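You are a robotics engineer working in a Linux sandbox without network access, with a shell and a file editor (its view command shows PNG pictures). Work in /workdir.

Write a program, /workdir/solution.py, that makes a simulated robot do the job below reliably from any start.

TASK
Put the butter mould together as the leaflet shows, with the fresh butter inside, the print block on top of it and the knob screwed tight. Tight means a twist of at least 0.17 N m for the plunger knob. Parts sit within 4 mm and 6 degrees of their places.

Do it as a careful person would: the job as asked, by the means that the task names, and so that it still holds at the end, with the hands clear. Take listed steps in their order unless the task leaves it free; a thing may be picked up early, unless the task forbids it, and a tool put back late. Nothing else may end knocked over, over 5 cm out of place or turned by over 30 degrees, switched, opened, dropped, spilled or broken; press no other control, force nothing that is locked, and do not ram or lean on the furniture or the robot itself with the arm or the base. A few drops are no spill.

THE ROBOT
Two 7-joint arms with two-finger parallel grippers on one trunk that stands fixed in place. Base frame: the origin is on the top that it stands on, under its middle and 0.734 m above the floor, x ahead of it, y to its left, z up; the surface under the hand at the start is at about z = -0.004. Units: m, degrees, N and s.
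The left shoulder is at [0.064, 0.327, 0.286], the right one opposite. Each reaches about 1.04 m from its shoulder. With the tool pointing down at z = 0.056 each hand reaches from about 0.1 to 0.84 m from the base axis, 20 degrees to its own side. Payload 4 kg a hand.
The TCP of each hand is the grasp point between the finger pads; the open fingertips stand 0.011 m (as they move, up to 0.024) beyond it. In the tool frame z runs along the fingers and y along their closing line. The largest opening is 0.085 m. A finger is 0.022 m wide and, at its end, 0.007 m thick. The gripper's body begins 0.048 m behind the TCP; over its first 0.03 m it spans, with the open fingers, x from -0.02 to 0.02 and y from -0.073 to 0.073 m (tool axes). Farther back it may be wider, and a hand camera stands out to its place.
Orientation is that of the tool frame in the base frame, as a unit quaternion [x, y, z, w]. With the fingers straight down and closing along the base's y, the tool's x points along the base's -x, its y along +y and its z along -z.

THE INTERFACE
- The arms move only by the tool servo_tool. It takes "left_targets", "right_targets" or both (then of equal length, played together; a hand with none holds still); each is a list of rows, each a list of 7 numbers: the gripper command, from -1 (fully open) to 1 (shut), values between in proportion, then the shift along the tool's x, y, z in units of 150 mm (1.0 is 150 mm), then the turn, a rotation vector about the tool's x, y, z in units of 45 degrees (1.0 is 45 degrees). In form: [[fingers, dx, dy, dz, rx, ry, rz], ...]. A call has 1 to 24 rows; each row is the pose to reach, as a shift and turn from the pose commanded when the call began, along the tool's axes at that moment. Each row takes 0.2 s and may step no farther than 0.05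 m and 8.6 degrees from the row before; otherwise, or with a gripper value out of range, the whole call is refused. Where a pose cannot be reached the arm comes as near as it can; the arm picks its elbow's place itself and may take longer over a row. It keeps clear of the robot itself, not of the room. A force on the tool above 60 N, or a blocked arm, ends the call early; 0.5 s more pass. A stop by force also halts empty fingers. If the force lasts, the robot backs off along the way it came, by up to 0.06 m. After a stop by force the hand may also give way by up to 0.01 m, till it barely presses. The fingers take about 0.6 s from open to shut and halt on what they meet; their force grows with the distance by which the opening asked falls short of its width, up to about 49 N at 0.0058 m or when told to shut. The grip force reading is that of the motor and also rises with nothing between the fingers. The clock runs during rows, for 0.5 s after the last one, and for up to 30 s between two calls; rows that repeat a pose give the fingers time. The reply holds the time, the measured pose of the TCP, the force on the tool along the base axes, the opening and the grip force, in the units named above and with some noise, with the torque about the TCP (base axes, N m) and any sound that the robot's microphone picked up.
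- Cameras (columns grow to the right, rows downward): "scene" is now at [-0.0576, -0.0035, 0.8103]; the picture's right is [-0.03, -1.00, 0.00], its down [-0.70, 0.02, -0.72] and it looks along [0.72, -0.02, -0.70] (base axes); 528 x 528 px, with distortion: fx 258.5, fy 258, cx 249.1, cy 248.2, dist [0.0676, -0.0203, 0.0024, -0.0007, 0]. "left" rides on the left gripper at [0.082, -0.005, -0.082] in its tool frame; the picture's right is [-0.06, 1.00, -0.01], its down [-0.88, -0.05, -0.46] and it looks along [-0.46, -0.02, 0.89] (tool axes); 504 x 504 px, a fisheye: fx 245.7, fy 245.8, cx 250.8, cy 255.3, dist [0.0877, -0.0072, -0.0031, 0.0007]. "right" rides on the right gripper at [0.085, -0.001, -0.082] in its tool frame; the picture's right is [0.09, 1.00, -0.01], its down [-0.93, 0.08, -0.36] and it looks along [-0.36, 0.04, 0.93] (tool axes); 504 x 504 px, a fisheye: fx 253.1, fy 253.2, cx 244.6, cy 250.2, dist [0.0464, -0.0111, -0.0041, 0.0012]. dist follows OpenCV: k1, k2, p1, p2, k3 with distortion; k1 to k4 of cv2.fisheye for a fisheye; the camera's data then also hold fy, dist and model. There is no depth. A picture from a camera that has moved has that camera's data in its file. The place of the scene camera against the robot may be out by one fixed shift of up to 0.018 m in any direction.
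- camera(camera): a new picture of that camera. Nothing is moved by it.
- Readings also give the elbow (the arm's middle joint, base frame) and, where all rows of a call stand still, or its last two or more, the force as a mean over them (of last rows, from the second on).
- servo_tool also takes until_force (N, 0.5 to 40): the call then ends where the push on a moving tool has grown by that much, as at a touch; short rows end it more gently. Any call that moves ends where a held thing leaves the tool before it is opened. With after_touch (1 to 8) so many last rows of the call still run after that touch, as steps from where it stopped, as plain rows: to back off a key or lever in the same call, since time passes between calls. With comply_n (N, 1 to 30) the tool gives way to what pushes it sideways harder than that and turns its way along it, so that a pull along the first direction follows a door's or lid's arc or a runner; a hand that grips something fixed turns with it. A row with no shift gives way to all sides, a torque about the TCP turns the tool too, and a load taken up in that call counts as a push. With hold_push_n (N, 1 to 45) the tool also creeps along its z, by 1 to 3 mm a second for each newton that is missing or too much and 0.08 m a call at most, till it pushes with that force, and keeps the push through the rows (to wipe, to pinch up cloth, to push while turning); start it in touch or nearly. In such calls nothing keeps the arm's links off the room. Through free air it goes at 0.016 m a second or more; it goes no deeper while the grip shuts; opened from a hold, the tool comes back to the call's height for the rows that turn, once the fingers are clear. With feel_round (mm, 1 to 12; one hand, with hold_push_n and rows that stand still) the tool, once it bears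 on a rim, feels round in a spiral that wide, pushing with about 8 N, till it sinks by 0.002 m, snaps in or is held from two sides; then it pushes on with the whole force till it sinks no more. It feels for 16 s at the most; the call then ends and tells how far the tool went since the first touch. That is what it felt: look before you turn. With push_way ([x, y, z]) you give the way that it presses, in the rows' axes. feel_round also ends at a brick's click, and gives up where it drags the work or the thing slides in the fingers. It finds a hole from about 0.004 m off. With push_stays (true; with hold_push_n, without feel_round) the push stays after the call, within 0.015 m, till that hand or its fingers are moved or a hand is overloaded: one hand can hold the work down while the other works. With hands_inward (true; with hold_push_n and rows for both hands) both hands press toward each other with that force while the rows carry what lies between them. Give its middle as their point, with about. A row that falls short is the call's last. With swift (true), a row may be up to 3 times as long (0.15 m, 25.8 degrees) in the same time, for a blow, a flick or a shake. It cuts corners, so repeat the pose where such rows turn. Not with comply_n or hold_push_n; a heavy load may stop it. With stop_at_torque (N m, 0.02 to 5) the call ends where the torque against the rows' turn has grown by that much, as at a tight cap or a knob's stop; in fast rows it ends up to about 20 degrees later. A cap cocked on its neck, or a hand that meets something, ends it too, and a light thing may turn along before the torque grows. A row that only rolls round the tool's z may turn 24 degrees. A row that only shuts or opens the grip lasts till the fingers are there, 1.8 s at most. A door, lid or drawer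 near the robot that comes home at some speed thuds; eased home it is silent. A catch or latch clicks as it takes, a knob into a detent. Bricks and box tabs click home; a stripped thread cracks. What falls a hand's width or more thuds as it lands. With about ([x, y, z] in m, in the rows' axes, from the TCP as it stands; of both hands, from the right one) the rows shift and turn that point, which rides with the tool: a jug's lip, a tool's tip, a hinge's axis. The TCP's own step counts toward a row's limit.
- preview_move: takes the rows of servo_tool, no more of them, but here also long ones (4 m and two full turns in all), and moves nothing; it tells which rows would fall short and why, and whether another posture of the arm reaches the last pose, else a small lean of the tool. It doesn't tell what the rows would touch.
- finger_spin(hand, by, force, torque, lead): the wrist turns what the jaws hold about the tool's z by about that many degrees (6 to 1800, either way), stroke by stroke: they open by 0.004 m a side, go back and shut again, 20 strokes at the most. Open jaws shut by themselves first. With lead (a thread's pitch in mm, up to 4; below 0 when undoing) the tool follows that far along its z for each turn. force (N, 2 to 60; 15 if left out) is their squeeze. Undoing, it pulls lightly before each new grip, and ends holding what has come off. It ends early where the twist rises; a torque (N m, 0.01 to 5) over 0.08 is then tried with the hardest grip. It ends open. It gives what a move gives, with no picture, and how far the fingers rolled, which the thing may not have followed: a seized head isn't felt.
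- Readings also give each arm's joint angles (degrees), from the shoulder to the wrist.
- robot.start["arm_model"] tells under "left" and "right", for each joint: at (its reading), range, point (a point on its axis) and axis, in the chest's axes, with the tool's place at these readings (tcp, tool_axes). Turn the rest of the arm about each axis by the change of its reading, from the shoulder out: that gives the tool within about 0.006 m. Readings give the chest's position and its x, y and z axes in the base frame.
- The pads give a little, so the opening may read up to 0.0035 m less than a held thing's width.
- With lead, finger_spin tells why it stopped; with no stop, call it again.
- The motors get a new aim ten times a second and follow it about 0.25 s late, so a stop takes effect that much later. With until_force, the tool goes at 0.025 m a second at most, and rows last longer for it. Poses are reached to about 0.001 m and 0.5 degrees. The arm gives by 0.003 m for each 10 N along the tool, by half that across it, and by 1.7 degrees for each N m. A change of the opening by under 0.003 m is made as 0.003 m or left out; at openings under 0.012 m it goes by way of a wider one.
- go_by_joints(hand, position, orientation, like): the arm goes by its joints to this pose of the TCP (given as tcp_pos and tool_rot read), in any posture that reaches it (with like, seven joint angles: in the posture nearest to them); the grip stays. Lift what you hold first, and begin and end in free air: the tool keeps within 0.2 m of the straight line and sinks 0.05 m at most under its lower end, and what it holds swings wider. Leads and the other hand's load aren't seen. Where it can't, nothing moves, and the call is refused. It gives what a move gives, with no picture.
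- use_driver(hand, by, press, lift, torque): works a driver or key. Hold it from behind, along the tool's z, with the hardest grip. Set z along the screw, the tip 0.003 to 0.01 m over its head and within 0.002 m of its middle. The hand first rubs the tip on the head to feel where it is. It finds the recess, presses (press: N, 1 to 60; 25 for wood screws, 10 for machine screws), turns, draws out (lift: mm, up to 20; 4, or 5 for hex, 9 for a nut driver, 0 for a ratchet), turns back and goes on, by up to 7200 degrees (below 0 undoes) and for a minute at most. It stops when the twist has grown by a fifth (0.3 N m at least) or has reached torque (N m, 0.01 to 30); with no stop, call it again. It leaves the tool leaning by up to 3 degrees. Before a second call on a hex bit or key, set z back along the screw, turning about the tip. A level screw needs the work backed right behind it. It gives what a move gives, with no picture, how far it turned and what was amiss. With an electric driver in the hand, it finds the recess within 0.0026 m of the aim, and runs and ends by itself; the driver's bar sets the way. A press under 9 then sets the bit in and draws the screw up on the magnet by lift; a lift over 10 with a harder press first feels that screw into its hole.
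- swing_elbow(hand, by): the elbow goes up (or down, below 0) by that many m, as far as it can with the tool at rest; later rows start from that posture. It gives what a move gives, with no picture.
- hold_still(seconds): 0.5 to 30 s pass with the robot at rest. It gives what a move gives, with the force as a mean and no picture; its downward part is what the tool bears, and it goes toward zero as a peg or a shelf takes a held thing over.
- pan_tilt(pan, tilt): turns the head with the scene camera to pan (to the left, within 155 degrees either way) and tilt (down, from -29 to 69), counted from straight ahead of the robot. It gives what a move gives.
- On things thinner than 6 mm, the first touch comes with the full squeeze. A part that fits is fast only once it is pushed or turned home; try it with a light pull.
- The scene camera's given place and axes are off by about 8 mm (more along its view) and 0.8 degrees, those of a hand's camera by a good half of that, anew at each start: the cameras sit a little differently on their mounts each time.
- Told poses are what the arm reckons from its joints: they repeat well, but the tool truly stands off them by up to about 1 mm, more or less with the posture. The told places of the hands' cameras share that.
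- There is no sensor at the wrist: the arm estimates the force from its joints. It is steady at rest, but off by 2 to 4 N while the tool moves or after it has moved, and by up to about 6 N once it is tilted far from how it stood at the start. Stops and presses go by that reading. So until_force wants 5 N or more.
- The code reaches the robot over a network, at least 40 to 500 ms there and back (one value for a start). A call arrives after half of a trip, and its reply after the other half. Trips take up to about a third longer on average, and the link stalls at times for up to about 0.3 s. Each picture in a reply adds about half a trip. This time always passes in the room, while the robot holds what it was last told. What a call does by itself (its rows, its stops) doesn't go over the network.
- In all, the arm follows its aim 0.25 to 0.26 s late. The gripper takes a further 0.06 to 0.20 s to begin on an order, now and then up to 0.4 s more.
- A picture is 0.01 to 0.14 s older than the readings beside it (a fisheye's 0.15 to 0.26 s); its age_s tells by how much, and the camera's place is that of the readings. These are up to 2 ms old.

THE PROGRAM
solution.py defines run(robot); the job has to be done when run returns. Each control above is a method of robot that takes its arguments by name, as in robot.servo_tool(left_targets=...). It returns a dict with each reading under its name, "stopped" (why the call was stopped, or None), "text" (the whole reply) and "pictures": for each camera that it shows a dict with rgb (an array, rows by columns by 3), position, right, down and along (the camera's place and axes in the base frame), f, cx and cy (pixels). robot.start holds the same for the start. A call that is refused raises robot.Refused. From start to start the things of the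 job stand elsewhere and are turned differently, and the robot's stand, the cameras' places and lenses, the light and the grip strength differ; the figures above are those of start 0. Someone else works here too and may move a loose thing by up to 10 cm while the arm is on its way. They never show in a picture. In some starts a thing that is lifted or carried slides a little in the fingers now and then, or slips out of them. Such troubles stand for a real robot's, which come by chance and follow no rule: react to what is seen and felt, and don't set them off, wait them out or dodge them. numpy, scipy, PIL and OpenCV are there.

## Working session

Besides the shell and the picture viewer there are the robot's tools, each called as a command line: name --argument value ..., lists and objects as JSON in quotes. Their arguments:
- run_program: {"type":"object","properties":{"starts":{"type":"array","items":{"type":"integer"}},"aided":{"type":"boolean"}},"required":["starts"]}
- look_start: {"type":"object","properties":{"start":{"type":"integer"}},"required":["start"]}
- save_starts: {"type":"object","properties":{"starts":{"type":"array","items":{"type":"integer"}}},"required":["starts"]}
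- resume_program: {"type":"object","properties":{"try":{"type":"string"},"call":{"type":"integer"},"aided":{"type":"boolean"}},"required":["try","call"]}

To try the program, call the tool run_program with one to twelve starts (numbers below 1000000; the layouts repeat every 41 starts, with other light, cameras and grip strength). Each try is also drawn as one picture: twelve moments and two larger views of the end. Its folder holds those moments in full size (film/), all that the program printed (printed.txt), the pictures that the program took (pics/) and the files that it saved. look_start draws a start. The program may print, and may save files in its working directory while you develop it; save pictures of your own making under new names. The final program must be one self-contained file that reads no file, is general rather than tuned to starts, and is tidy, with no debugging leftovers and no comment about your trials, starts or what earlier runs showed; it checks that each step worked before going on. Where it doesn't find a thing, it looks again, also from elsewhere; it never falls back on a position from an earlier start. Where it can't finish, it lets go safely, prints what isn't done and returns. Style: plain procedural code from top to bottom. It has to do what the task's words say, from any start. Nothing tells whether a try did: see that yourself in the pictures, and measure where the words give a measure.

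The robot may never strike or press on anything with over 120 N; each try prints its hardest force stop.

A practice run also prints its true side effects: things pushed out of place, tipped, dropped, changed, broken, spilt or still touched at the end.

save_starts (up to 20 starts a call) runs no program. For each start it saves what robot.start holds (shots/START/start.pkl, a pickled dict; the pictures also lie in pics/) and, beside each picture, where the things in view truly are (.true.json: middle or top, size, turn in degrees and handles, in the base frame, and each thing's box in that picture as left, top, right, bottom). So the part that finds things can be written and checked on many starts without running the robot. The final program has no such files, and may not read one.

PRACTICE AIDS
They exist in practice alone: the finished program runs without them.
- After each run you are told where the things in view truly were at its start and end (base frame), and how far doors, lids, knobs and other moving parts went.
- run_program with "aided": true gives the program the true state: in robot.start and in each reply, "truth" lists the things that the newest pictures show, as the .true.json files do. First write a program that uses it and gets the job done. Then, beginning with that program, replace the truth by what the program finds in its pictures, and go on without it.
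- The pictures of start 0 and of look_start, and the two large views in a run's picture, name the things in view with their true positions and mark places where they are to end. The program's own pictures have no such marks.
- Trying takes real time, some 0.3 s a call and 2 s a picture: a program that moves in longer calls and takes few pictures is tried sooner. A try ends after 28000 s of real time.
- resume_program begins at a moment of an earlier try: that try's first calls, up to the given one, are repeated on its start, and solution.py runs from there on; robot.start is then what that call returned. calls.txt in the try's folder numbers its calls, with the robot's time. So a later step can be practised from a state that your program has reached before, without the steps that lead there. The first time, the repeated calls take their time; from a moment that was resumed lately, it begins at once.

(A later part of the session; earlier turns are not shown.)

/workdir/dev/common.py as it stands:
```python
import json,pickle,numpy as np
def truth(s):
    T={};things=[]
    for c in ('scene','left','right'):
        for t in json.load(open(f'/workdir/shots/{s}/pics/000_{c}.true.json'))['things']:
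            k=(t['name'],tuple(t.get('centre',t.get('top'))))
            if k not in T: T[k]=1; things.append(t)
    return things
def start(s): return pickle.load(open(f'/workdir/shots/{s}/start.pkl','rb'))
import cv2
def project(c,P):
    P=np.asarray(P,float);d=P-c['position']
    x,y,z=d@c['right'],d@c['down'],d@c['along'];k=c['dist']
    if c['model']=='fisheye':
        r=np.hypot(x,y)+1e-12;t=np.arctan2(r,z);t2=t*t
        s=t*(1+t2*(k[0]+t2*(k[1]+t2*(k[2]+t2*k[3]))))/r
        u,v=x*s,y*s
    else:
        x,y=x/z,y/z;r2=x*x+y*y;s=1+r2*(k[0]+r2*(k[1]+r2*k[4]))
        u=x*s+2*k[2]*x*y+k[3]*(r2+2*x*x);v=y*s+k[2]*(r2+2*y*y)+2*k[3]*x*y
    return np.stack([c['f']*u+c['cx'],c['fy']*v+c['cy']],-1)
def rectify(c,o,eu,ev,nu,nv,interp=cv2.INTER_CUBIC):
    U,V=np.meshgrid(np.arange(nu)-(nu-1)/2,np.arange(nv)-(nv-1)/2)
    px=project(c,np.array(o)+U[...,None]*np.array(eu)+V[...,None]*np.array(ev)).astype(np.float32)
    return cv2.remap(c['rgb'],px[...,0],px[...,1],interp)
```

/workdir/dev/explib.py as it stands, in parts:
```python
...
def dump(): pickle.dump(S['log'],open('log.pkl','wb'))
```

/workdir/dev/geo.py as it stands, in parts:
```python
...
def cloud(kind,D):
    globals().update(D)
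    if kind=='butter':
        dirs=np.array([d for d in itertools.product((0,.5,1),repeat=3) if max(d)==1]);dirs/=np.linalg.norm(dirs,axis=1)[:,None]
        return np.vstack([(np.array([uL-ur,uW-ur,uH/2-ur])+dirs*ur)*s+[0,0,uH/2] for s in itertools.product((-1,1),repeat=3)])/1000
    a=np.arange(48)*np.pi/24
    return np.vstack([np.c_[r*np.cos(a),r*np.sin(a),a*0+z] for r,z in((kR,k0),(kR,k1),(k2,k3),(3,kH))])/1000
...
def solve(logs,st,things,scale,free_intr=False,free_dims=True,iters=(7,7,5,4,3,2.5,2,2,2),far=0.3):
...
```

View /workdir/view/m.png

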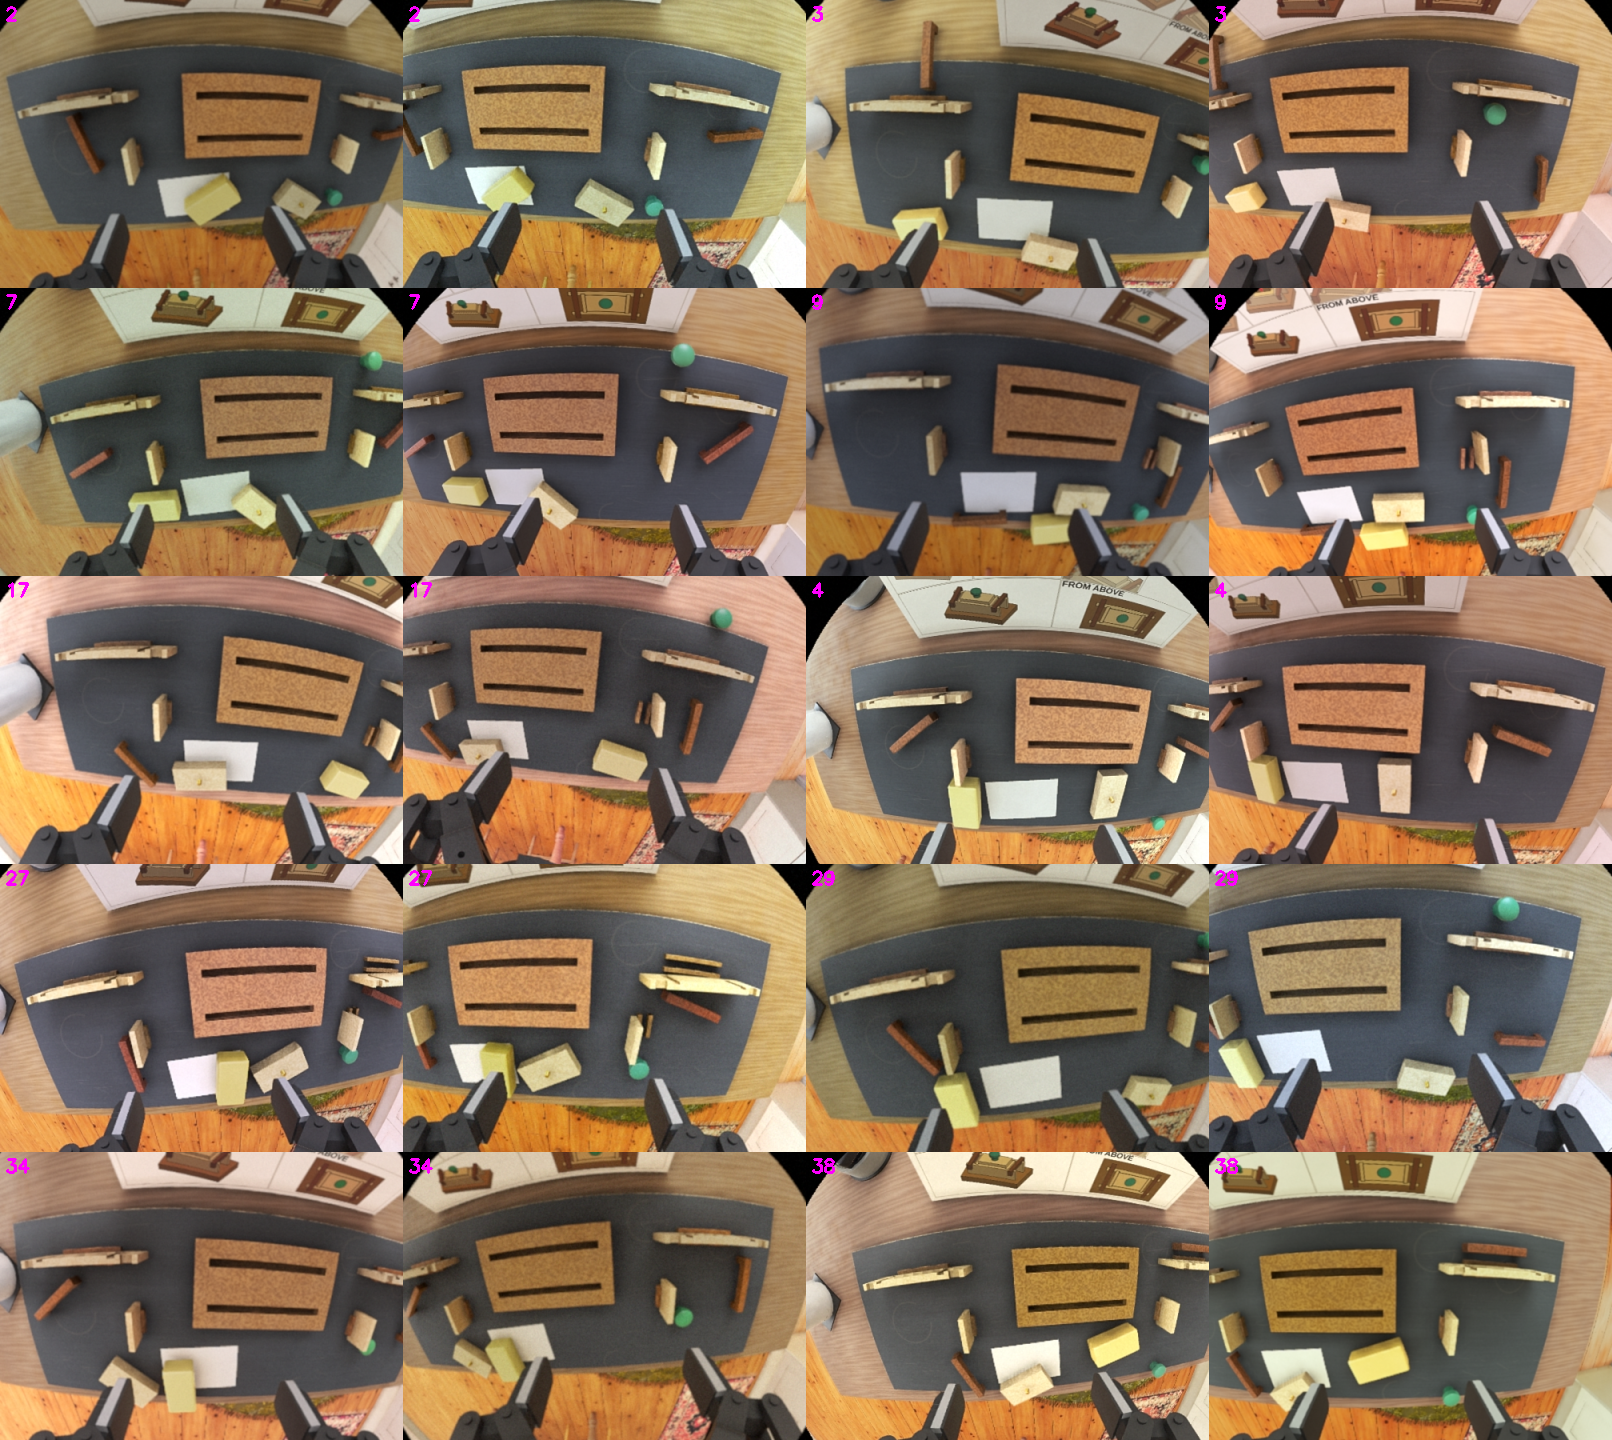

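```bash
cd /workdir; mkdir -p src; cat > src/a_head.py <<'E'
"""Puts the butter mould together: sides, ends, yokes, butter, print block, knob.

Every part is found and measured by fitting its edges to the hand cameras' pictures.
Poses are 4 x 4 matrices in the base frame; lengths are in metres, shapes in millimetres.
"""
from functools import lru_cache
from itertools import product
from types import SimpleNamespace

import cv2
import numpy as np
from numpy.linalg import inv, norm
from scipy.spatial.transform import Rotation

HANDS = ("right", "left")
OTHER = {"right": "left", "left": "right"}
X, Y, Z = np.eye(3)

job = SimpleNamespace()


# ---------------------------------------------------------------- poses

def shift(x=0.0, y=0.0, z=0.0):
    pose = np.eye(4)
    pose[:3, 3] = x, y, z
    return pose


def twist(step):
    """The pose for a shift and a rotation vector."""
    pose = shift(*step[:3])
    pose[:3, :3] = cv2.Rodrigues(np.array(step[3:6], float))[0]
    return pose


def turn(axis, degrees):
    return twist([0, 0, 0, *(np.radians(degrees) * axis)])


def about(point, motion):
    """The same motion, made about a point instead of the origin."""
    return shift(*point) @ motion @ shift(*-point)


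def moved(pose, points):
    return np.asarray(points) @ pose[:3, :3].T + pose[:3, 3]


def rotation_vector(pose):
    return Rotation.from_matrix(pose[:3, :3]).as_rotvec()


def angle_between(a, b):
    return np.degrees(norm(rotation_vector(inv(a) @ b)))


def heading(vector):
    return np.degrees(np.arctan2(vector[1], vector[0]))


def lean(vector):
    """Degrees between a unit vector and straight up."""
    return np.degrees(np.arccos(np.clip(vector[2], -1, 1)))


# ---------------------------------------------------------------- shapes
# A part's origin is under its middle as it stands; x is its length and y its thickness.

def mirrored(axis, *boxes):
    twins = [list(box) for box in boxes]
    for twin in twins:
        twin[2 * axis:2 * axis + 2] = -twin[2 * axis + 1], -twin[2 * axis]
    return [*boxes, *twins]


def lathed(*rings):
    angles = np.linspace(0, 2 * np.pi, 32, endpoint=False)
    return np.array([(r * np.cos(a), r * np.sin(a), z) for r, z in rings for a in angles])


def rounded_block(half, radius):
    ways = np.array([way for way in product((0, 0.5, 1), repeat=3) if max(way) == 1])
    corner = np.subtract(half, radius) + radius * ways / norm(ways, axis=1)[:, None]
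    return np.vstack([corner * signs for signs in product((-1, 1), repeat=3)]) + half[2] * Z


SHARP = {
    "board": [[-435, 435, -170, 170, -12, 0]],
    "leaflet": [[-210, 210, 0, 3, 0, 297]],
    "base": [[-110, 110, -65, 65, 0, 18], [-90.8, 90.8, -27, 27, 18, 30],
             *mirrored(1, [-90.8, 90.8, 39, 65, 18, 30]), *mirrored(0, [90.8, 110, -65, 65, 18, 30])],
    "side": [[-50, 50, -5.5, 5.5, 2, 66],
             *mirrored(0, [50, 60, -5.5, 5.5, 2, 12], [50, 60, -5.5, 1.5, 12, 66], [60, 67.3, -5.5, 5.5, 2, 66],
                       [67.3, 82.7, -5.5, 5.5, 2, 58], [82.7, 90, -5.5, 5.5, 2, 66])],
    "end": [[-30.8, 30.8, -4.5, 4.5, 2, 54]],
    "yoke": [[-39.4, 39.4, -7, 7, 16, 30], *mirrored(0, [39.4, 52.8, -7, 7, 2, 30])],
    "print block": [[-49.4, 49.4, -26.5, 26.5, 0, 26]],
}
ROUND = {
    "butter": [rounded_block((48, 25.5, 20), 3.5)],
    "knob": [lathed((17, 21), (17, 32), (14, 35), (6, 37)), lathed((11, 0), (11, 24))],
}
UNSEEN = {
    "board": mirrored(0, [218, 318, 87, 113, 0, 12], [186, 211, -23, 13, 0, 12]),
    "leaflet": [[-210, 210, 3, 60, 0, 290]],
    "print block": [[-3.5, 3.5, -3.5, 3.5, 26, 40]],
    "butter": [[-46.3, 46.3, -23.8, 23.8, 1.7, 38.3]],
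    "knob": [[-11.8, 11.8, -11.8, 11.8, 21.2, 32], [-15.5, 15.5, -6, 6, 21.2, 32],
             [-6, 6, -15.5, 15.5, 21.2, 32], [-7.5, 7.5, -7.5, 7.5, 0.2, 35]],
}


def scaled(kind, millimetres):
    return np.array(millimetres, float) * (0.001 if kind == "leaflet" else 0.001 * job.scale)


def solid(kind):
    """Boxes (box, axis, low or high) that fill a part."""
    return scaled(kind, SHARP.get(kind, []) + UNSEEN.get(kind, [])).reshape(-1, 3, 2)


@lru_cache(None)
def nominal_corners(kind):
    if kind in ROUND:
        return np.vstack(ROUND[kind])
    return np.array([corner for box in SHARP[kind] for corner in product(*np.reshape(box, (3, 2)))])


def size(kind):
    return scaled(kind, nominal_corners(kind).max(0) * (2, 2, 1))


def middle(part):
    return moved(part.pose, size(part.kind)[2] / 2 * Z)


def new_part(kind, pose=None):
    return SimpleNamespace(kind=kind, pose=pose, seat=None)


def gap_to_boxes(points, boxes):
    """Each point's distance from the nearest box; below 0 inside one."""
    beyond = np.maximum(boxes[:, :, 0] - points[:, None], points[:, None] - boxes[:, :, 1])
    return (norm(np.maximum(beyond, 0), axis=2) + np.minimum(beyond.max(2), 0)).min(1)


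@lru_cache(None)
def sharp_edges(kind):
    """Short strokes (stroke, end, xyz) along a part's outer edges, in millimetres."""
    boxes = np.reshape(SHARP[kind], (-1, 3, 2)).astype(float)
    spacing = 24 if kind in ("board", "leaflet") else 6
    strokes = []
    for box, axis in product(boxes, range(3)):
        across = [a for a in range(3) if a != axis]
        count = max(1, round(np.ptp(box[axis]) / spacing))
        marks = np.linspace(*box[axis], 4 * count + 1)[1::2].reshape(-1, 2)
        for place, ends in product(product(*box[across]), marks):
            stroke = np.zeros((2, 3))
            stroke[:, across], stroke[:, axis] = place, ends
            around = np.repeat(stroke, 4, axis=0)
            around[:, across] += list(product((-0.1, 0.1), repeat=2)) * 2
            if (gap_to_boxes(around, boxes) < 0).sum() == 2:
                strokes.append(stroke)
    return np.array(strokes)


def outline(cloud, eye):
    """Short strokes along the outline of a convex cloud of points, as seen from eye."""
    rays = cloud - eye
    ahead = rays.mean(0) / norm(rays.mean(0))
    flat = rays @ np.linalg.svd(ahead[None])[2][1:].T / (rays @ ahead)[:, None]
    rim = cloud[cv2.convexHull((1000 * flat).astype(np.float32), returnPoints=False)[:, 0]]
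    rim = np.vstack([rim, rim[:1]])
    way = np.r_[0, np.cumsum(norm(np.diff(rim, axis=0), axis=1))]
    marks = np.arange(0.001, way[-1] - 0.001, 0.004)[:, None] + (-0.001, 0.001)
    return np.stack([np.interp(marks, way, rim[:, axis]) for axis in range(3)], -1)


def finger_reach(opening):
    """How far the fingertips stand beyond the TCP; they swing forward as they close."""
    return np.sqrt(0.05715 ** 2 - (opening / 2 - 0.0049) ** 2) - 0.0325


def hand_boxes(opening):
    """The fingers, the gripper, the wrist and the camera in the tool frame."""
    tip, half = finger_reach(opening), opening / 2
    fingers = mirrored(1, [-0.011, 0.011, half, half + 0.0075, tip - 0.02, tip],
                       [-0.011, 0.011, half, half + 0.014, tip - 0.038, tip - 0.02],
                       [-0.019, 0.019, half, half + 0.032, tip - 0.062, tip - 0.038])
    wide = 0.06 + 0.3 * half
    return np.reshape(fingers + [[-0.02, 0.02, -wide, wide, -0.1, tip - 0.06],
                                 [-0.045, 0.045, -0.045, 0.045, -0.33, -0.075],
                                 [0.04, 0.11, -0.025, 0.025, -0.14, -0.092]], (-1, 3, 2))


def hidden(points, eye, pose, boxes):
    """Which points the boxes, placed at pose, hide from eye."""
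    back = inv(pose)
    starts = moved(back, points)
    rays = moved(back, eye) - starts + 1e-12
    enter, leave = np.zeros((len(boxes), len(points))), np.ones((len(boxes), len(points)))
    for axis in range(3):
        low = (boxes[:, axis, :1] + 5e-5 - starts[:, axis]) / rays[:, axis]
        high = (boxes[:, axis, 1:] - 5e-5 - starts[:, axis]) / rays[:, axis]
        enter, leave = np.maximum(enter, np.minimum(low, high)), np.minimum(leave, np.maximum(low, high))
    return (enter < leave).any(0)


E
cat > src/b_vision.py <<'E'
# ---------------------------------------------------------------- pictures

def make_view(name, picture, hands):
    """A picture with its lens, its told pose and the hands (pose, opening) that may be in the way."""
    told = shift(*picture["position"])
    axes = np.column_stack([picture["right"], picture["down"], picture["along"]])
    told[:3, :3] = Rotation.from_matrix(axes).as_matrix()
    return SimpleNamespace(name=name, lens=picture, told=told, slip=np.eye(4), hands=hands,
                           image=np.asarray(picture["rgb"], np.float32))


def camera_pose(view):
    return view.told @ job.mount[view.name] @ view.slip


def project(view, points):
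    x, y, z = np.moveaxis(moved(inv(camera_pose(view)), points), -1, 0)
    lens, k = view.lens, view.lens["dist"]
    if lens["model"] == "fisheye":
        radius = np.hypot(x, y) + 1e-12
        angle = np.minimum(np.arctan2(radius, z), 1.6)
        a2 = angle * angle
        stretch = angle * (1 + a2 * (k[0] + a2 * (k[1] + a2 * (k[2] + a2 * k[3])))) / radius
        u, v = x * stretch, y * stretch
    else:
        z = np.maximum(z, np.hypot(x, y) / 1.7 + 1e-9)
        x, y = x / z, y / z
        r2 = x * x + y * y
        stretch = 1 + r2 * (k[0] + r2 * (k[1] + r2 * k[4]))
        u = x * stretch + 2 * k[2] * x * y + k[3] * (r2 + 2 * x * x)
        v = y * stretch + 2 * k[3] * x * y + k[2] * (r2 + 2 * y * y)
    return np.stack([lens["f"] * u + lens["cx"], lens["fy"] * v + lens["cy"]], -1)


def in_picture(view, pixels):
    half = np.array(view.image.shape[1::-1]) / 2
    x, y = np.abs(pixels[..., 0] - half[0]), np.abs(pixels[..., 1] - half[1])
    rim = 1.1 * half[0] if view.lens["model"] == "fisheye" else np.inf
    return (x < half[0] - 6) & (y < half[1] - 6) & (np.hypot(x, y) < rim)


def sample(image, pixels, method=cv2.INTER_LINEAR):
    grid = pixels.reshape(len(pixels), -1, 2).astype(np.float32)
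    values = cv2.remap(image, grid, None, method, borderMode=cv2.BORDER_REPLICATE)
    return values.reshape(pixels.shape[:-1] + image.shape[2:])


def in_sight(view, points, parts=()):
    """Which points are in the picture and hidden neither by a hand nor by one of the parts."""
    eye = camera_pose(view)[:3, 3]
    seen = in_picture(view, project(view, points))
    screens = [(pose, hand_boxes(opening) + (-0.002, 0.002)) for pose, opening in view.hands]
    for pose, boxes in screens + [(part.pose, solid(part.kind)) for part in parts]:
        seen[seen] = ~hidden(points[seen], eye, pose, boxes)
    return seen


def others(part):
    """All parts whose place is known, but for this one."""
    return [other for other in job.parts if other is not part and other.pose is not None]


def visible_edges(view, part):
    if part.kind in SHARP:
        strokes = moved(part.pose, scaled(part.kind, sharp_edges(part.kind)))
    else:
        eye = camera_pose(view)[:3, 3]
        strokes = np.vstack([outline(moved(part.pose, scaled(part.kind, cloud)), eye) for cloud in ROUND[part.kind]])
    ends = project(view, strokes)
    strokes = strokes[norm(ends[:, 1] - ends[:, 0], axis=1) > 0.7]
    return strokes[in_sight(view, strokes.mean(1), [part] + others(part))]


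def find_edges(view, strokes, reach):
    """Searches across each stroke: its normal in the picture, the pixels to the edge found, and its contrast."""
    ends = project(view, strokes)
    along = ends[:, 1] - ends[:, 0]
    normal = along[:, ::-1] * (-1, 1) / norm(along, axis=1)[:, None]
    steps = np.arange(-reach - 1, reach + 1.01, 0.5)
    line = ends[:, :1] + along[:, None] * np.linspace(-0.2, 1.2, 5)[:, None]
    profile = sample(view.image, line[:, :, None] + normal[:, None, None] * steps[:, None], cv2.INTER_CUBIC).mean(1)
    slope = norm(profile[:, 2:] - profile[:, :-2], axis=2) / (profile.mean((1, 2))[:, None] + 40)
    before, here, after = slope[:, :-2], slope[:, 1:-1], slope[:, 2:]
    peaks = here * (here >= before) * (here >= after)
    best = np.arange(len(strokes)), (peaks * np.exp(-(steps[2:-2] / reach) ** 2)).argmax(1)
    between = 0.25 * (before - after)[best] / np.minimum((before - 2 * here + after)[best], -1e-9)
    return normal, steps[2:-2][best[1]] + np.clip(between, -0.25, 0.25), peaks[best]


# ---------------------------------------------------------------- fitting shapes to pictures

def spread(millimetres, degrees, axes=np.eye(4)):
    """The weight of a belief that a pose is right to within so much along and about the given axes."""
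    sigma = np.r_[np.ones(3) * millimetres / 1000, np.radians(np.ones(3) * degrees)]
    frame = np.kron(np.eye(2), axes[:3, :3])
    return frame @ np.diag(sigma ** -2) @ frame.T


def edge_equations(view, part, reach):
    """How the edges' misses change with the part's pose, the camera's pose and the scale; the misses; weights."""
    strokes = visible_edges(view, part)
    if len(strokes) < 3:
        return None
    normal, miss, contrast = find_edges(view, strokes, reach)
    points, camera = strokes.mean(1), camera_pose(view)
    nudged = project(view, points[:, None] + 1e-5 * np.eye(3)) - project(view, points)[:, None]
    pull = (nudged * normal[:, None]).sum(2) / 1e-5
    by_part = np.hstack([pull, np.cross(points - middle(part), pull)])
    by_camera = -np.hstack([pull @ camera[:3, :3], np.cross(points - camera[:3, 3], pull) @ camera[:3, :3]])
    by_scale = (pull * (points - part.pose[:3, 3])).sum(1)[:, None]
    weight = 4 * np.clip(contrast / 0.25 - 0.15, 0, 1) ** 2
    return np.hstack([by_part, by_camera, by_camera, by_scale]), miss, weight


def fit(views, parts, beliefs, reaches=(5, 4, 3, 2, 2), calibrate=False):
    """Moves the parts until their edges lie on those in the views.

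    Each view may slip a little against its told pose. With calibrate, the cameras' mounts
    and the common scale of the parts are fitted as well.
    """
    loose = 1 if calibrate else 1e-4
    blocks = [*beliefs, *(spread(12, 0.8) if view.name == "scene" else spread(0.6, 0.1) for view in views),
              *(spread(4 * loose, 0.5 * loose) for _ in job.mount)]
    prior = np.zeros((6 * len(blocks) + 1,) * 2)
    slots = np.arange(6 * len(blocks)).reshape(-1, 6)
    for slot, block in zip(slots, blocks):
        prior[np.ix_(slot, slot)] = block
    prior[-1, -1] = (0.04 * loose) ** -2
    view_slots = slots[len(parts):len(parts) + len(views)]
    mount_slots = dict(zip(job.mount, slots[-len(job.mount):]))
    gone = np.zeros(len(prior))
    for view, slot in zip(views, view_slots):
        gone[slot] = *view.slip[:3, 3], *rotation_vector(view.slip)
    for reach in reaches:
        equations = []
        for (view, view_slot), (part, part_slot) in product(zip(views, view_slots), zip(parts, slots)):
            found = edge_equations(view, part, reach)
            if found:
                equations.append((np.r_[part_slot, view_slot, mount_slots[view.name], len(prior) - 1], *found))
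        step = np.zeros(len(prior))
        for softness in (reach / 2, reach / 4, reach / 5):
            matrix, wanted = prior.copy(), -prior @ gone
            for slot, slopes, miss, weight in equations:
                weight = weight / (1 + ((miss - slopes @ step[slot]) / softness) ** 2)
                matrix[np.ix_(slot, slot)] += slopes.T @ (slopes * weight[:, None])
                wanted[slot] += slopes.T @ (miss * weight)
            step = np.linalg.solve(matrix, wanted)
        gone += step
        for part, slot in zip(parts, slots):
            part.pose = about(middle(part), twist(step[slot])) @ part.pose
        for view, slot in zip(views, view_slots):
            view.slip = view.slip @ twist(step[slot])
        if calibrate:
            job.mount = {name: job.mount[name] @ twist(step[slot]) for name, slot in mount_slots.items()}
            job.scale *= 1 + step[-1]


def copies(views):
    """Views to try a guess on, so that a wrong guess leaves the originals as they are."""
    return [SimpleNamespace(**vars(view)) for view in views]


def edge_match(views, part):
    """The share of a part's visible edges that the views bear out, and how many strokes are visible."""
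    hits = []
    for view in views:
        strokes = visible_edges(view, part)
        if len(strokes):
            _, miss, contrast = find_edges(view, strokes, 2)
            hits.extend(np.clip(contrast / 0.06 - 0.5, 0, 1) * np.exp(-(miss / 0.9) ** 4))
    return sum(hits) / (len(hits) + 3), len(hits)


def grain(image):
    """Edge strength (0 to 1) and direction (the doubled angle of the gradient) at each pixel, as two channels."""
    gx, gy = cv2.Sobel(image, -1, 1, 0) / 8, cv2.Sobel(image, -1, 0, 1) / 8
    xx, xy, yy, light = (cv2.transform(term, np.ones((1, 3))) for term in (gx * gx, gx * gy, gy * gy, image))
    level = xx + yy + (0.03 * light + 3) ** 2
    return np.dstack([(xx - yy) / level, 2 * xy / level])


def best_pose(views, part, poses):
    """Of many poses near the part's own, the one whose edges agree best with the views."""
    motions = np.array(poses) @ inv(part.pose)
    scores = np.zeros(len(poses))
    for view in views:
        strokes = visible_edges(view, part)
        if len(strokes):
            points = np.einsum("pij,sej->psei", motions[:, :3, :3], strokes) + motions[:, None, None, :3, 3]
            ends = project(view, points)
            along, pixels = ends[:, :, 1] - ends[:, :, 0], ends.mean(2)
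            angle = 2 * np.arctan2(along[..., 1], along[..., 0])
            edges = sample(cv2.GaussianBlur(grain(view.image), (0, 0), 1.5), pixels)
            agree = -edges[..., 0] * np.cos(angle) - edges[..., 1] * np.sin(angle)
            scores += (agree * in_picture(view, pixels)).sum(1)
    return poses[scores.argmax()]


E
cat > dev/off.py <<'E'
"offline harness: exec the src files and load survey logs"
import sys,glob,time; sys.path.insert(0,'/workdir/dev')
from common import truth,start,pickle
for f in sorted(glob.glob('/workdir/src/*.py')): exec(compile(open(f).read(),f,'exec'))
np.set_printoptions(precision=2,suppress=True,linewidth=170)
KIND={'mould base':'base','long mould side':'side','short mould end':'end','yoke':'yoke','print block':'print block','block of fresh butter':'butter','plunger knob':'knob','black work board':'board'}
def tpose(r,h):
    M=shift(*r[h+'_tcp_pos']);M[:3,:3]=Rotation.from_quat(r[h+'_tool_rot']).as_matrix();return M
def hands_of(r): return [(tpose(r,h),r[h+'_gripper_width']) for h in HANDS]
def true_parts(T):
    out=[]
    for t in T:
        if t['name'] in KIND:
            k=KIND[t['name']];z=t['centre'][2] if k=='board' else t['centre'][2]-t['size'][2]/2
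            out.append(new_part(k,shift(*t['centre'][:2],z)@turn(Z,t['yaw']+(90 if k in('end','yoke') else 0))))
    return out
def reset(): job.scale=0.97;job.mount={n:np.eye(4) for n in(*HANDS,'scene')};job.parts=[]
def load(s):
    L=pickle.load(open(glob.glob(f'/workdir/runs/00[56]_start{s}/log.pkl')[0],'rb'));reset()
    return [make_view(r['cam'],r['pictures'][r['cam']],hands_of(r['read'])) for r in L[:16]]
def overlay(views,parts,z=1.6,nc=2,out='/workdir/view/m.png',crop=None):
    ims=[]
    for v in views:
        im=cv2.resize(v.image.astype(np.uint8),None,fx=z,fy=z,interpolation=cv2.INTER_CUBIC)
        for p in parts:
            for a in project(v,visible_edges(v,p)): cv2.line(im,*[tuple(np.round(((q+.5)*z-.5)*8).astype(int)) for q in a],(255,0,255),1,cv2.LINE_AA,3)
        c=crop or (0,504,0,504);ims.append(im[int(c[2]*z):int(c[3]*z),int(c[0]*z):int(c[1]*z)])
    while len(ims)%nc: ims.append(ims[0]*0)
    M=np.vstack([np.hstack(ims[i:i+nc]) for i in range(0,len(ims),nc)])[:,:,::-1]
    if out: cv2.imwrite(out,M)
    return M
SETS=(0,2,3,4,7,9,17,27,29,34,38)
E
cat > dev/t1.py <<'E'
from off import *
cal={};COL={}
for s in SETS:
    V=load(s);t0=time.time();job.parts=true_parts(truth(s));T=true_parts(truth(s))
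    b=[p for p in job.parts if p.kind in('base',)]
    fit(V,b,[spread(10,(.3,.3,3))]*len(b),(12,12,8,6,4,3),True)
    fit(V,job.parts,[spread(3,3)]*len(job.parts),(4,3,2,2),True)
    E=np.array([p.pose[:3,3]-q.pose[:3,3] for p,q in zip(job.parts,T)])*1000
    print(s,'scale %.4f true %.4f'%(job.scale,[t for t in truth(s) if 'board' in t['name']][0]['size'][0]/.87),'err mean',E.mean(0),'sd',E.std(0),'t %.1f'%(time.time()-t0),'match',np.array([edge_match(V,p)[0] for p in job.parts]))
    cal[s]=(job.scale,job.mount,[v.slip for v in V],job.parts)
    bd=[p for p in job.parts if p.kind=='board'][0]
    print('    dz',np.array([(inv(bd.pose)@p.pose)[2,3] for p in job.parts])*1000,'tilt',np.degrees(bd.pose[:2,2]),'slip',np.std([v.slip[:3,3] for v in V])*1000)
    for v in V:
        g=moved(bd.pose,[(x,y,0) for x in np.linspace(-.38,.38,20) for y in np.linspace(-.14,.14,8)]);g=g[in_sight(v,g,job.parts)]
        ref=np.median(sample(v.image,project(v,g)),0)
        COL.setdefault('boardabs',[]).append(ref)
        for p in job.parts:
            if p.kind=='board':continue
            q=moved(p.pose,[size(p.kind)*(x,0,z) for x in(-.25,-.15,.15,.25) for z in(1,.8)]);q=q[in_sight(v,q,others(p))]
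            if len(q)>4: COL.setdefault(p.kind,[]).append((np.median(sample(v.image,project(v,q)),0)+10)/(ref+10))
pickle.dump(cal,open('dev/cal.pkl','wb'))
for k,c in COL.items():
    c=np.log(c);F=np.c_[c[:,1],c[:,0]-c[:,1],c[:,1]-c[:,2]];print('%-12s'%k,*[np.percentile(F[:,i],[1,10,50,90,99]) for i in range(3)])
E
python3 dev/t1.py
```

```text
0 scale 0.9943 true 0.9943 err mean [ 0.53 -0.51 -0.27] sd [0.64 0.37 0.98] t 1.6 match [0.99 0.86 0.88 0.89 0.86 0.88 0.89 0.98 0.97 0.93 0.89]
    dz [1.31 0.9  1.98 1.47 1.   1.97 0.6  3.   4.77 2.31 0.  ] tilt [0.39 0.02] slip 0.30622933231180594
2 scale 0.9762 true 0.9770 err mean [-0.16  0.31  0.7 ] sd [0.43 0.42 0.86] t 1.5 match [0.98 0.83 0.84 0.89 0.85 0.81 0.93 0.84 0.95 0.89 0.85]
    dz [1.92 1.55 2.06 1.13 2.01 2.45 1.98 2.38 4.46 1.76 0.  ] tilt [0.09 0.07] slip 0.2750502491877995
3 scale 0.9551 true 0.9598 err mean [ 0.89 -0.56  1.24] sd [1.03 0.85 0.74] t 1.5 match [0.98 0.83 0.84 0.78 0.88 0.88 0.93 0.88 0.87 0.92 0.84]
    dz [ 1.1   0.66  1.88 -5.42  0.72  1.9   1.58  2.66  5.1   0.47  0.  ] tilt [ 0.36 -0.38] slip 0.6177292878233189
4 scale 0.9750 true 0.9747 err mean [-0.15 -0.17 -0.35] sd [0.55 0.31 1.1 ] t 1.6 match [0.98 0.88 0.88 0.92 0.87 0.87 0.9  0.96 0.96 0.88 0.89]
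    dz [  1.57   1.27   1.53   0.96   1.76   2.05   1.31   1.79   3.88 -10.17   0.  ] tilt [0.12 0.01] slip 0.236858601832423
7 scale 0.9664 true 0.9667 err mean [-0.45  0.3  -0.21] sd [0.62 0.61 1.11] t 1.5 match [0.99 0.88 0.91 0.78 0.86 0.88 0.9  0.98 0.91 0.8  0.9 ]
    dz [1.7  1.65 2.18 2.29 1.51 2.15 1.19 2.45 4.37 1.01 0.  ] tilt [ 0.27 -0.11] slip 0.2987322523694576Traceback (most recent call last):
  File "/workdir/dev/t1.py", line 15, in <module>
    ref=np.median(sample(v.image,project(v,g)),0)
                  ~~~~~~^^^^^^^^^^^^^^^^^^^^^^
  File "/workdir/src/b_vision.py", line 43, in sample
    grid = pixels.reshape(len(pixels), -1, 2).astype(np.float32)
           ~~~~~~~~~~~~~~^^^^^^^^^^^^^^^^^^^^
ValueError: cannot reshape array of size 0 into shape (0,newaxis,2)
```

```bash
cd /workdir; sed -i 's/    return (enter < leave).any(0)/    return ((enter < leave) \& (leave < 1)).any(0)/' src/a_head.py; sed -i 's/"print block": \[\[-49.4, 49.4, -26.5, 26.5, 0, 26\]\]/"print block": [[-49.4, 49.4, -26.5, 26.5, 2.5, 28]]/; s/\[-3.5, 3.5, -3.5, 3.5, 26, 40\]/[-3.5, 3.5, -3.5, 3.5, 28, 40]/' src/a_head.py; python3 dev/t1.py | grep -v dz | cut -c1-150 | tail -14
cat > dev/t2.py <<'E'
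from off import *
cal=pickle.load(open('dev/cal.pkl','rb'));acc={}
for s in SETS:
    V=load(s);job.scale,job.mount,sl,job.parts=cal[s]
    for v,x in zip(V,sl):v.slip=x
    b=[p for p in job.parts if p.kind=='base'][0];z=b.pose[2,3]
    use=[p for p in job.parts if abs(p.pose[2,3]-z)<.004]
    for p in use: p.pose=shift(*p.pose[:2,3],z)@turn(Z,heading(p.pose[:,0]))
    fit(V,use,[spread((3,3,3),(.01,.01,3))]*len(use),(3,2,2));z=b.pose[2,3]
    for p in use:
        dz=p.pose[2,3]-z
        for v in V:
            e=edge_equations(v,p,2.5)
            if not e:continue
            P=moved(inv(p.pose),visible_edges(v,p).mean(1))*1000/job.scale;pull=e[0][:,:3]@p.pose[:3,:3]*job.scale/1000
            acc.setdefault(p.kind,[]).append(np.c_[P,pull,e[1]+pull[:,2]*dz*1000,e[2]])
for k,a in acc.items():
    a=np.vstack(a);P,G,m,w=a[:,:3],a[:,3:6],a[:,6],a[:,7];cols={}
    if k in SHARP:
        for ax in range(3):
            for val in np.unique(np.abs(nominal_corners(k)[:,ax])): cols['xyz'[ax]+str(val)]=G[:,ax]*(np.abs(np.abs(P[:,ax])-val)<.01)*np.where(P[:,ax]<-.01,-1,1)
    elif k=='butter':
        cols={'x':G[:,0]*P[:,0]/48,'y':G[:,1]*P[:,1]/25.5,'top':G[:,2]*P[:,2]/40,'bot':G[:,2]*(1-P[:,2]/40)}
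    else:
        r=np.hypot(P[:,0],P[:,1]);gr=(G[:,:2]*P[:,:2]).sum(1)/r
        cols={'R':gr*(r>16),'stem':gr*(P[:,2]<20.5),'z21':G[:,2]*(abs(P[:,2]-22)<1.2),'z32':G[:,2]*(abs(P[:,2]-31.5)<1),'dome':G[:,2]*(P[:,2]>33),'z0':G[:,2]*(P[:,2]<1)}
    J=np.array(list(cols.values())).T;x=np.zeros(J.shape[1])
    for so in(2,1,.6,.4,.4,.4): ww=w/(1+((m-J@x)/so)**2);x=np.linalg.solve(J.T@(J*ww[:,None])+5*np.eye(len(x)),J.T@(ww*m))
    print(k,' '.join(f'{n}:{v:+.2f}' for n,v in zip(cols,x)))
E
python3 dev/t2.py
```

```text
9 scale 0.9808 true 0.9782 err mean [ 0.41 -0.13 -0.28] sd [0.44 0.58 0.61] t 1.5 match [0.97 0.81 0.88 0.85 0.8  0.84 0.87 0.97 0.92 0.86 0.82]
17 scale 0.9234 true 0.9230 err mean [ 0.41 -0.53  0.18] sd [0.68 0.38 0.57] t 1.5 match [0.98 0.85 0.89 0.9  0.84 0.85 0.83 0.99 0.9  0.86 0.83]
27 scale 0.9768 true 0.9828 err mean [0.18 1.29 0.75] sd [0.99 0.99 0.53] t 1.7 match [0.98 0.84 0.83 0.76 0.85 0.9  0.84 0.83 0.91 0.89 0.9 ]
29 scale 0.9942 true 0.9920 err mean [ 0.2   0.3  -0.27] sd [0.4  0.7  0.68] t 1.5 match [0.98 0.82 0.84 0.87 0.87 0.8  0.9  0.98 0.91 0.8  0.83]
34 scale 0.9765 true 0.9736 err mean [-0.19  0.21  0.47] sd [0.52 0.29 0.95] t 1.6 match [0.96 0.79 0.84 0.85 0.79 0.78 0.85 0.81 0.89 0.82 0.74]
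38 scale 0.9354 true 0.9368 err mean [ 0.41 -0.01  0.67] sd [0.43 0.33 0.85] t 1.9 match [0.99 0.87 0.89 0.91 0.88 0.86 0.87 0.99 0.86 0.89 0.89]
boardabs     [4.02 4.11 4.28 4.44 4.58] [-0.17 -0.13 -0.03  0.04  0.08] [-0.13 -0.11 -0.04  0.05  0.07]
base         [0.35 0.42 0.51 0.64 0.74] [0.2  0.24 0.31 0.37 0.45] [0.25 0.32 0.42 0.6  0.73]
side         [0.37 0.59 0.86 1.04 1.11] [0.02 0.06 0.11 0.19 0.25] [0.12 0.19 0.26 0.39 0.51]
end          [0.47 0.7  0.89 1.04 1.11] [0.03 0.07 0.12 0.17 0.23] [0.19 0.22 0.28 0.35 0.43]
yoke         [-0.13  0.08  0.22  0.45  0.73] [0.11 0.3  0.44 0.52 0.57] [0.08 0.21 0.35 0.48 0.64]
butter       [0.79 0.87 0.99 1.1  1.14] [-0.    0.03  0.07  0.1   0.13] [0.18 0.31 0.44 0.54 0.6 ]
print block  [0.76 0.84 0.94 1.05 1.15] [0.04 0.07 0.09 0.13 0.14] [0.19 0.21 0.25 0.31 0.36]
knob         [0.6  0.65 0.79 0.92 0.94] [-0.71 -0.62 -0.54 -0.41 -0.34] [0.19 0.22 0.28 0.35 0.43]
base x90.8:-0.21 x110.0:+0.03 y27.0:+0.21 y39.0:-0.13 y65.0:+0.01 z0.0:+0.44 z18.0:+0.00 z30.0:-0.04
side x50.0:+0.25 x60.0:+0.31 x67.3:+0.17 x82.7:-0.03 x90.0:-0.05 y1.5:+0.25 y5.5:+0.18 z2.0:-0.17 z12.0:-1.35 z58.0:+0.03 z66.0:-0.09
end x30.8:+0.21 y4.5:+0.10 z2.0:+0.55 z54.0:+0.14
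yoke x39.4:+0.03 x52.8:-0.11 y7.0:-0.12 z2.0:-0.50 z16.0:-1.10 z30.0:-0.47
butter x:+0.07 y:+0.12 top:+0.30 bot:+0.55
print block x49.4:+0.14 y26.5:+0.09 z2.5:+0.07 z28.0:+0.12
knob R:+0.00 stem:+0.17 z21:-0.76 z32:-0.25 dome:-0.32 z0:+0.56
board x435:-0.95 y170:-0.75 z0:-0.97 z12:+0.00
```

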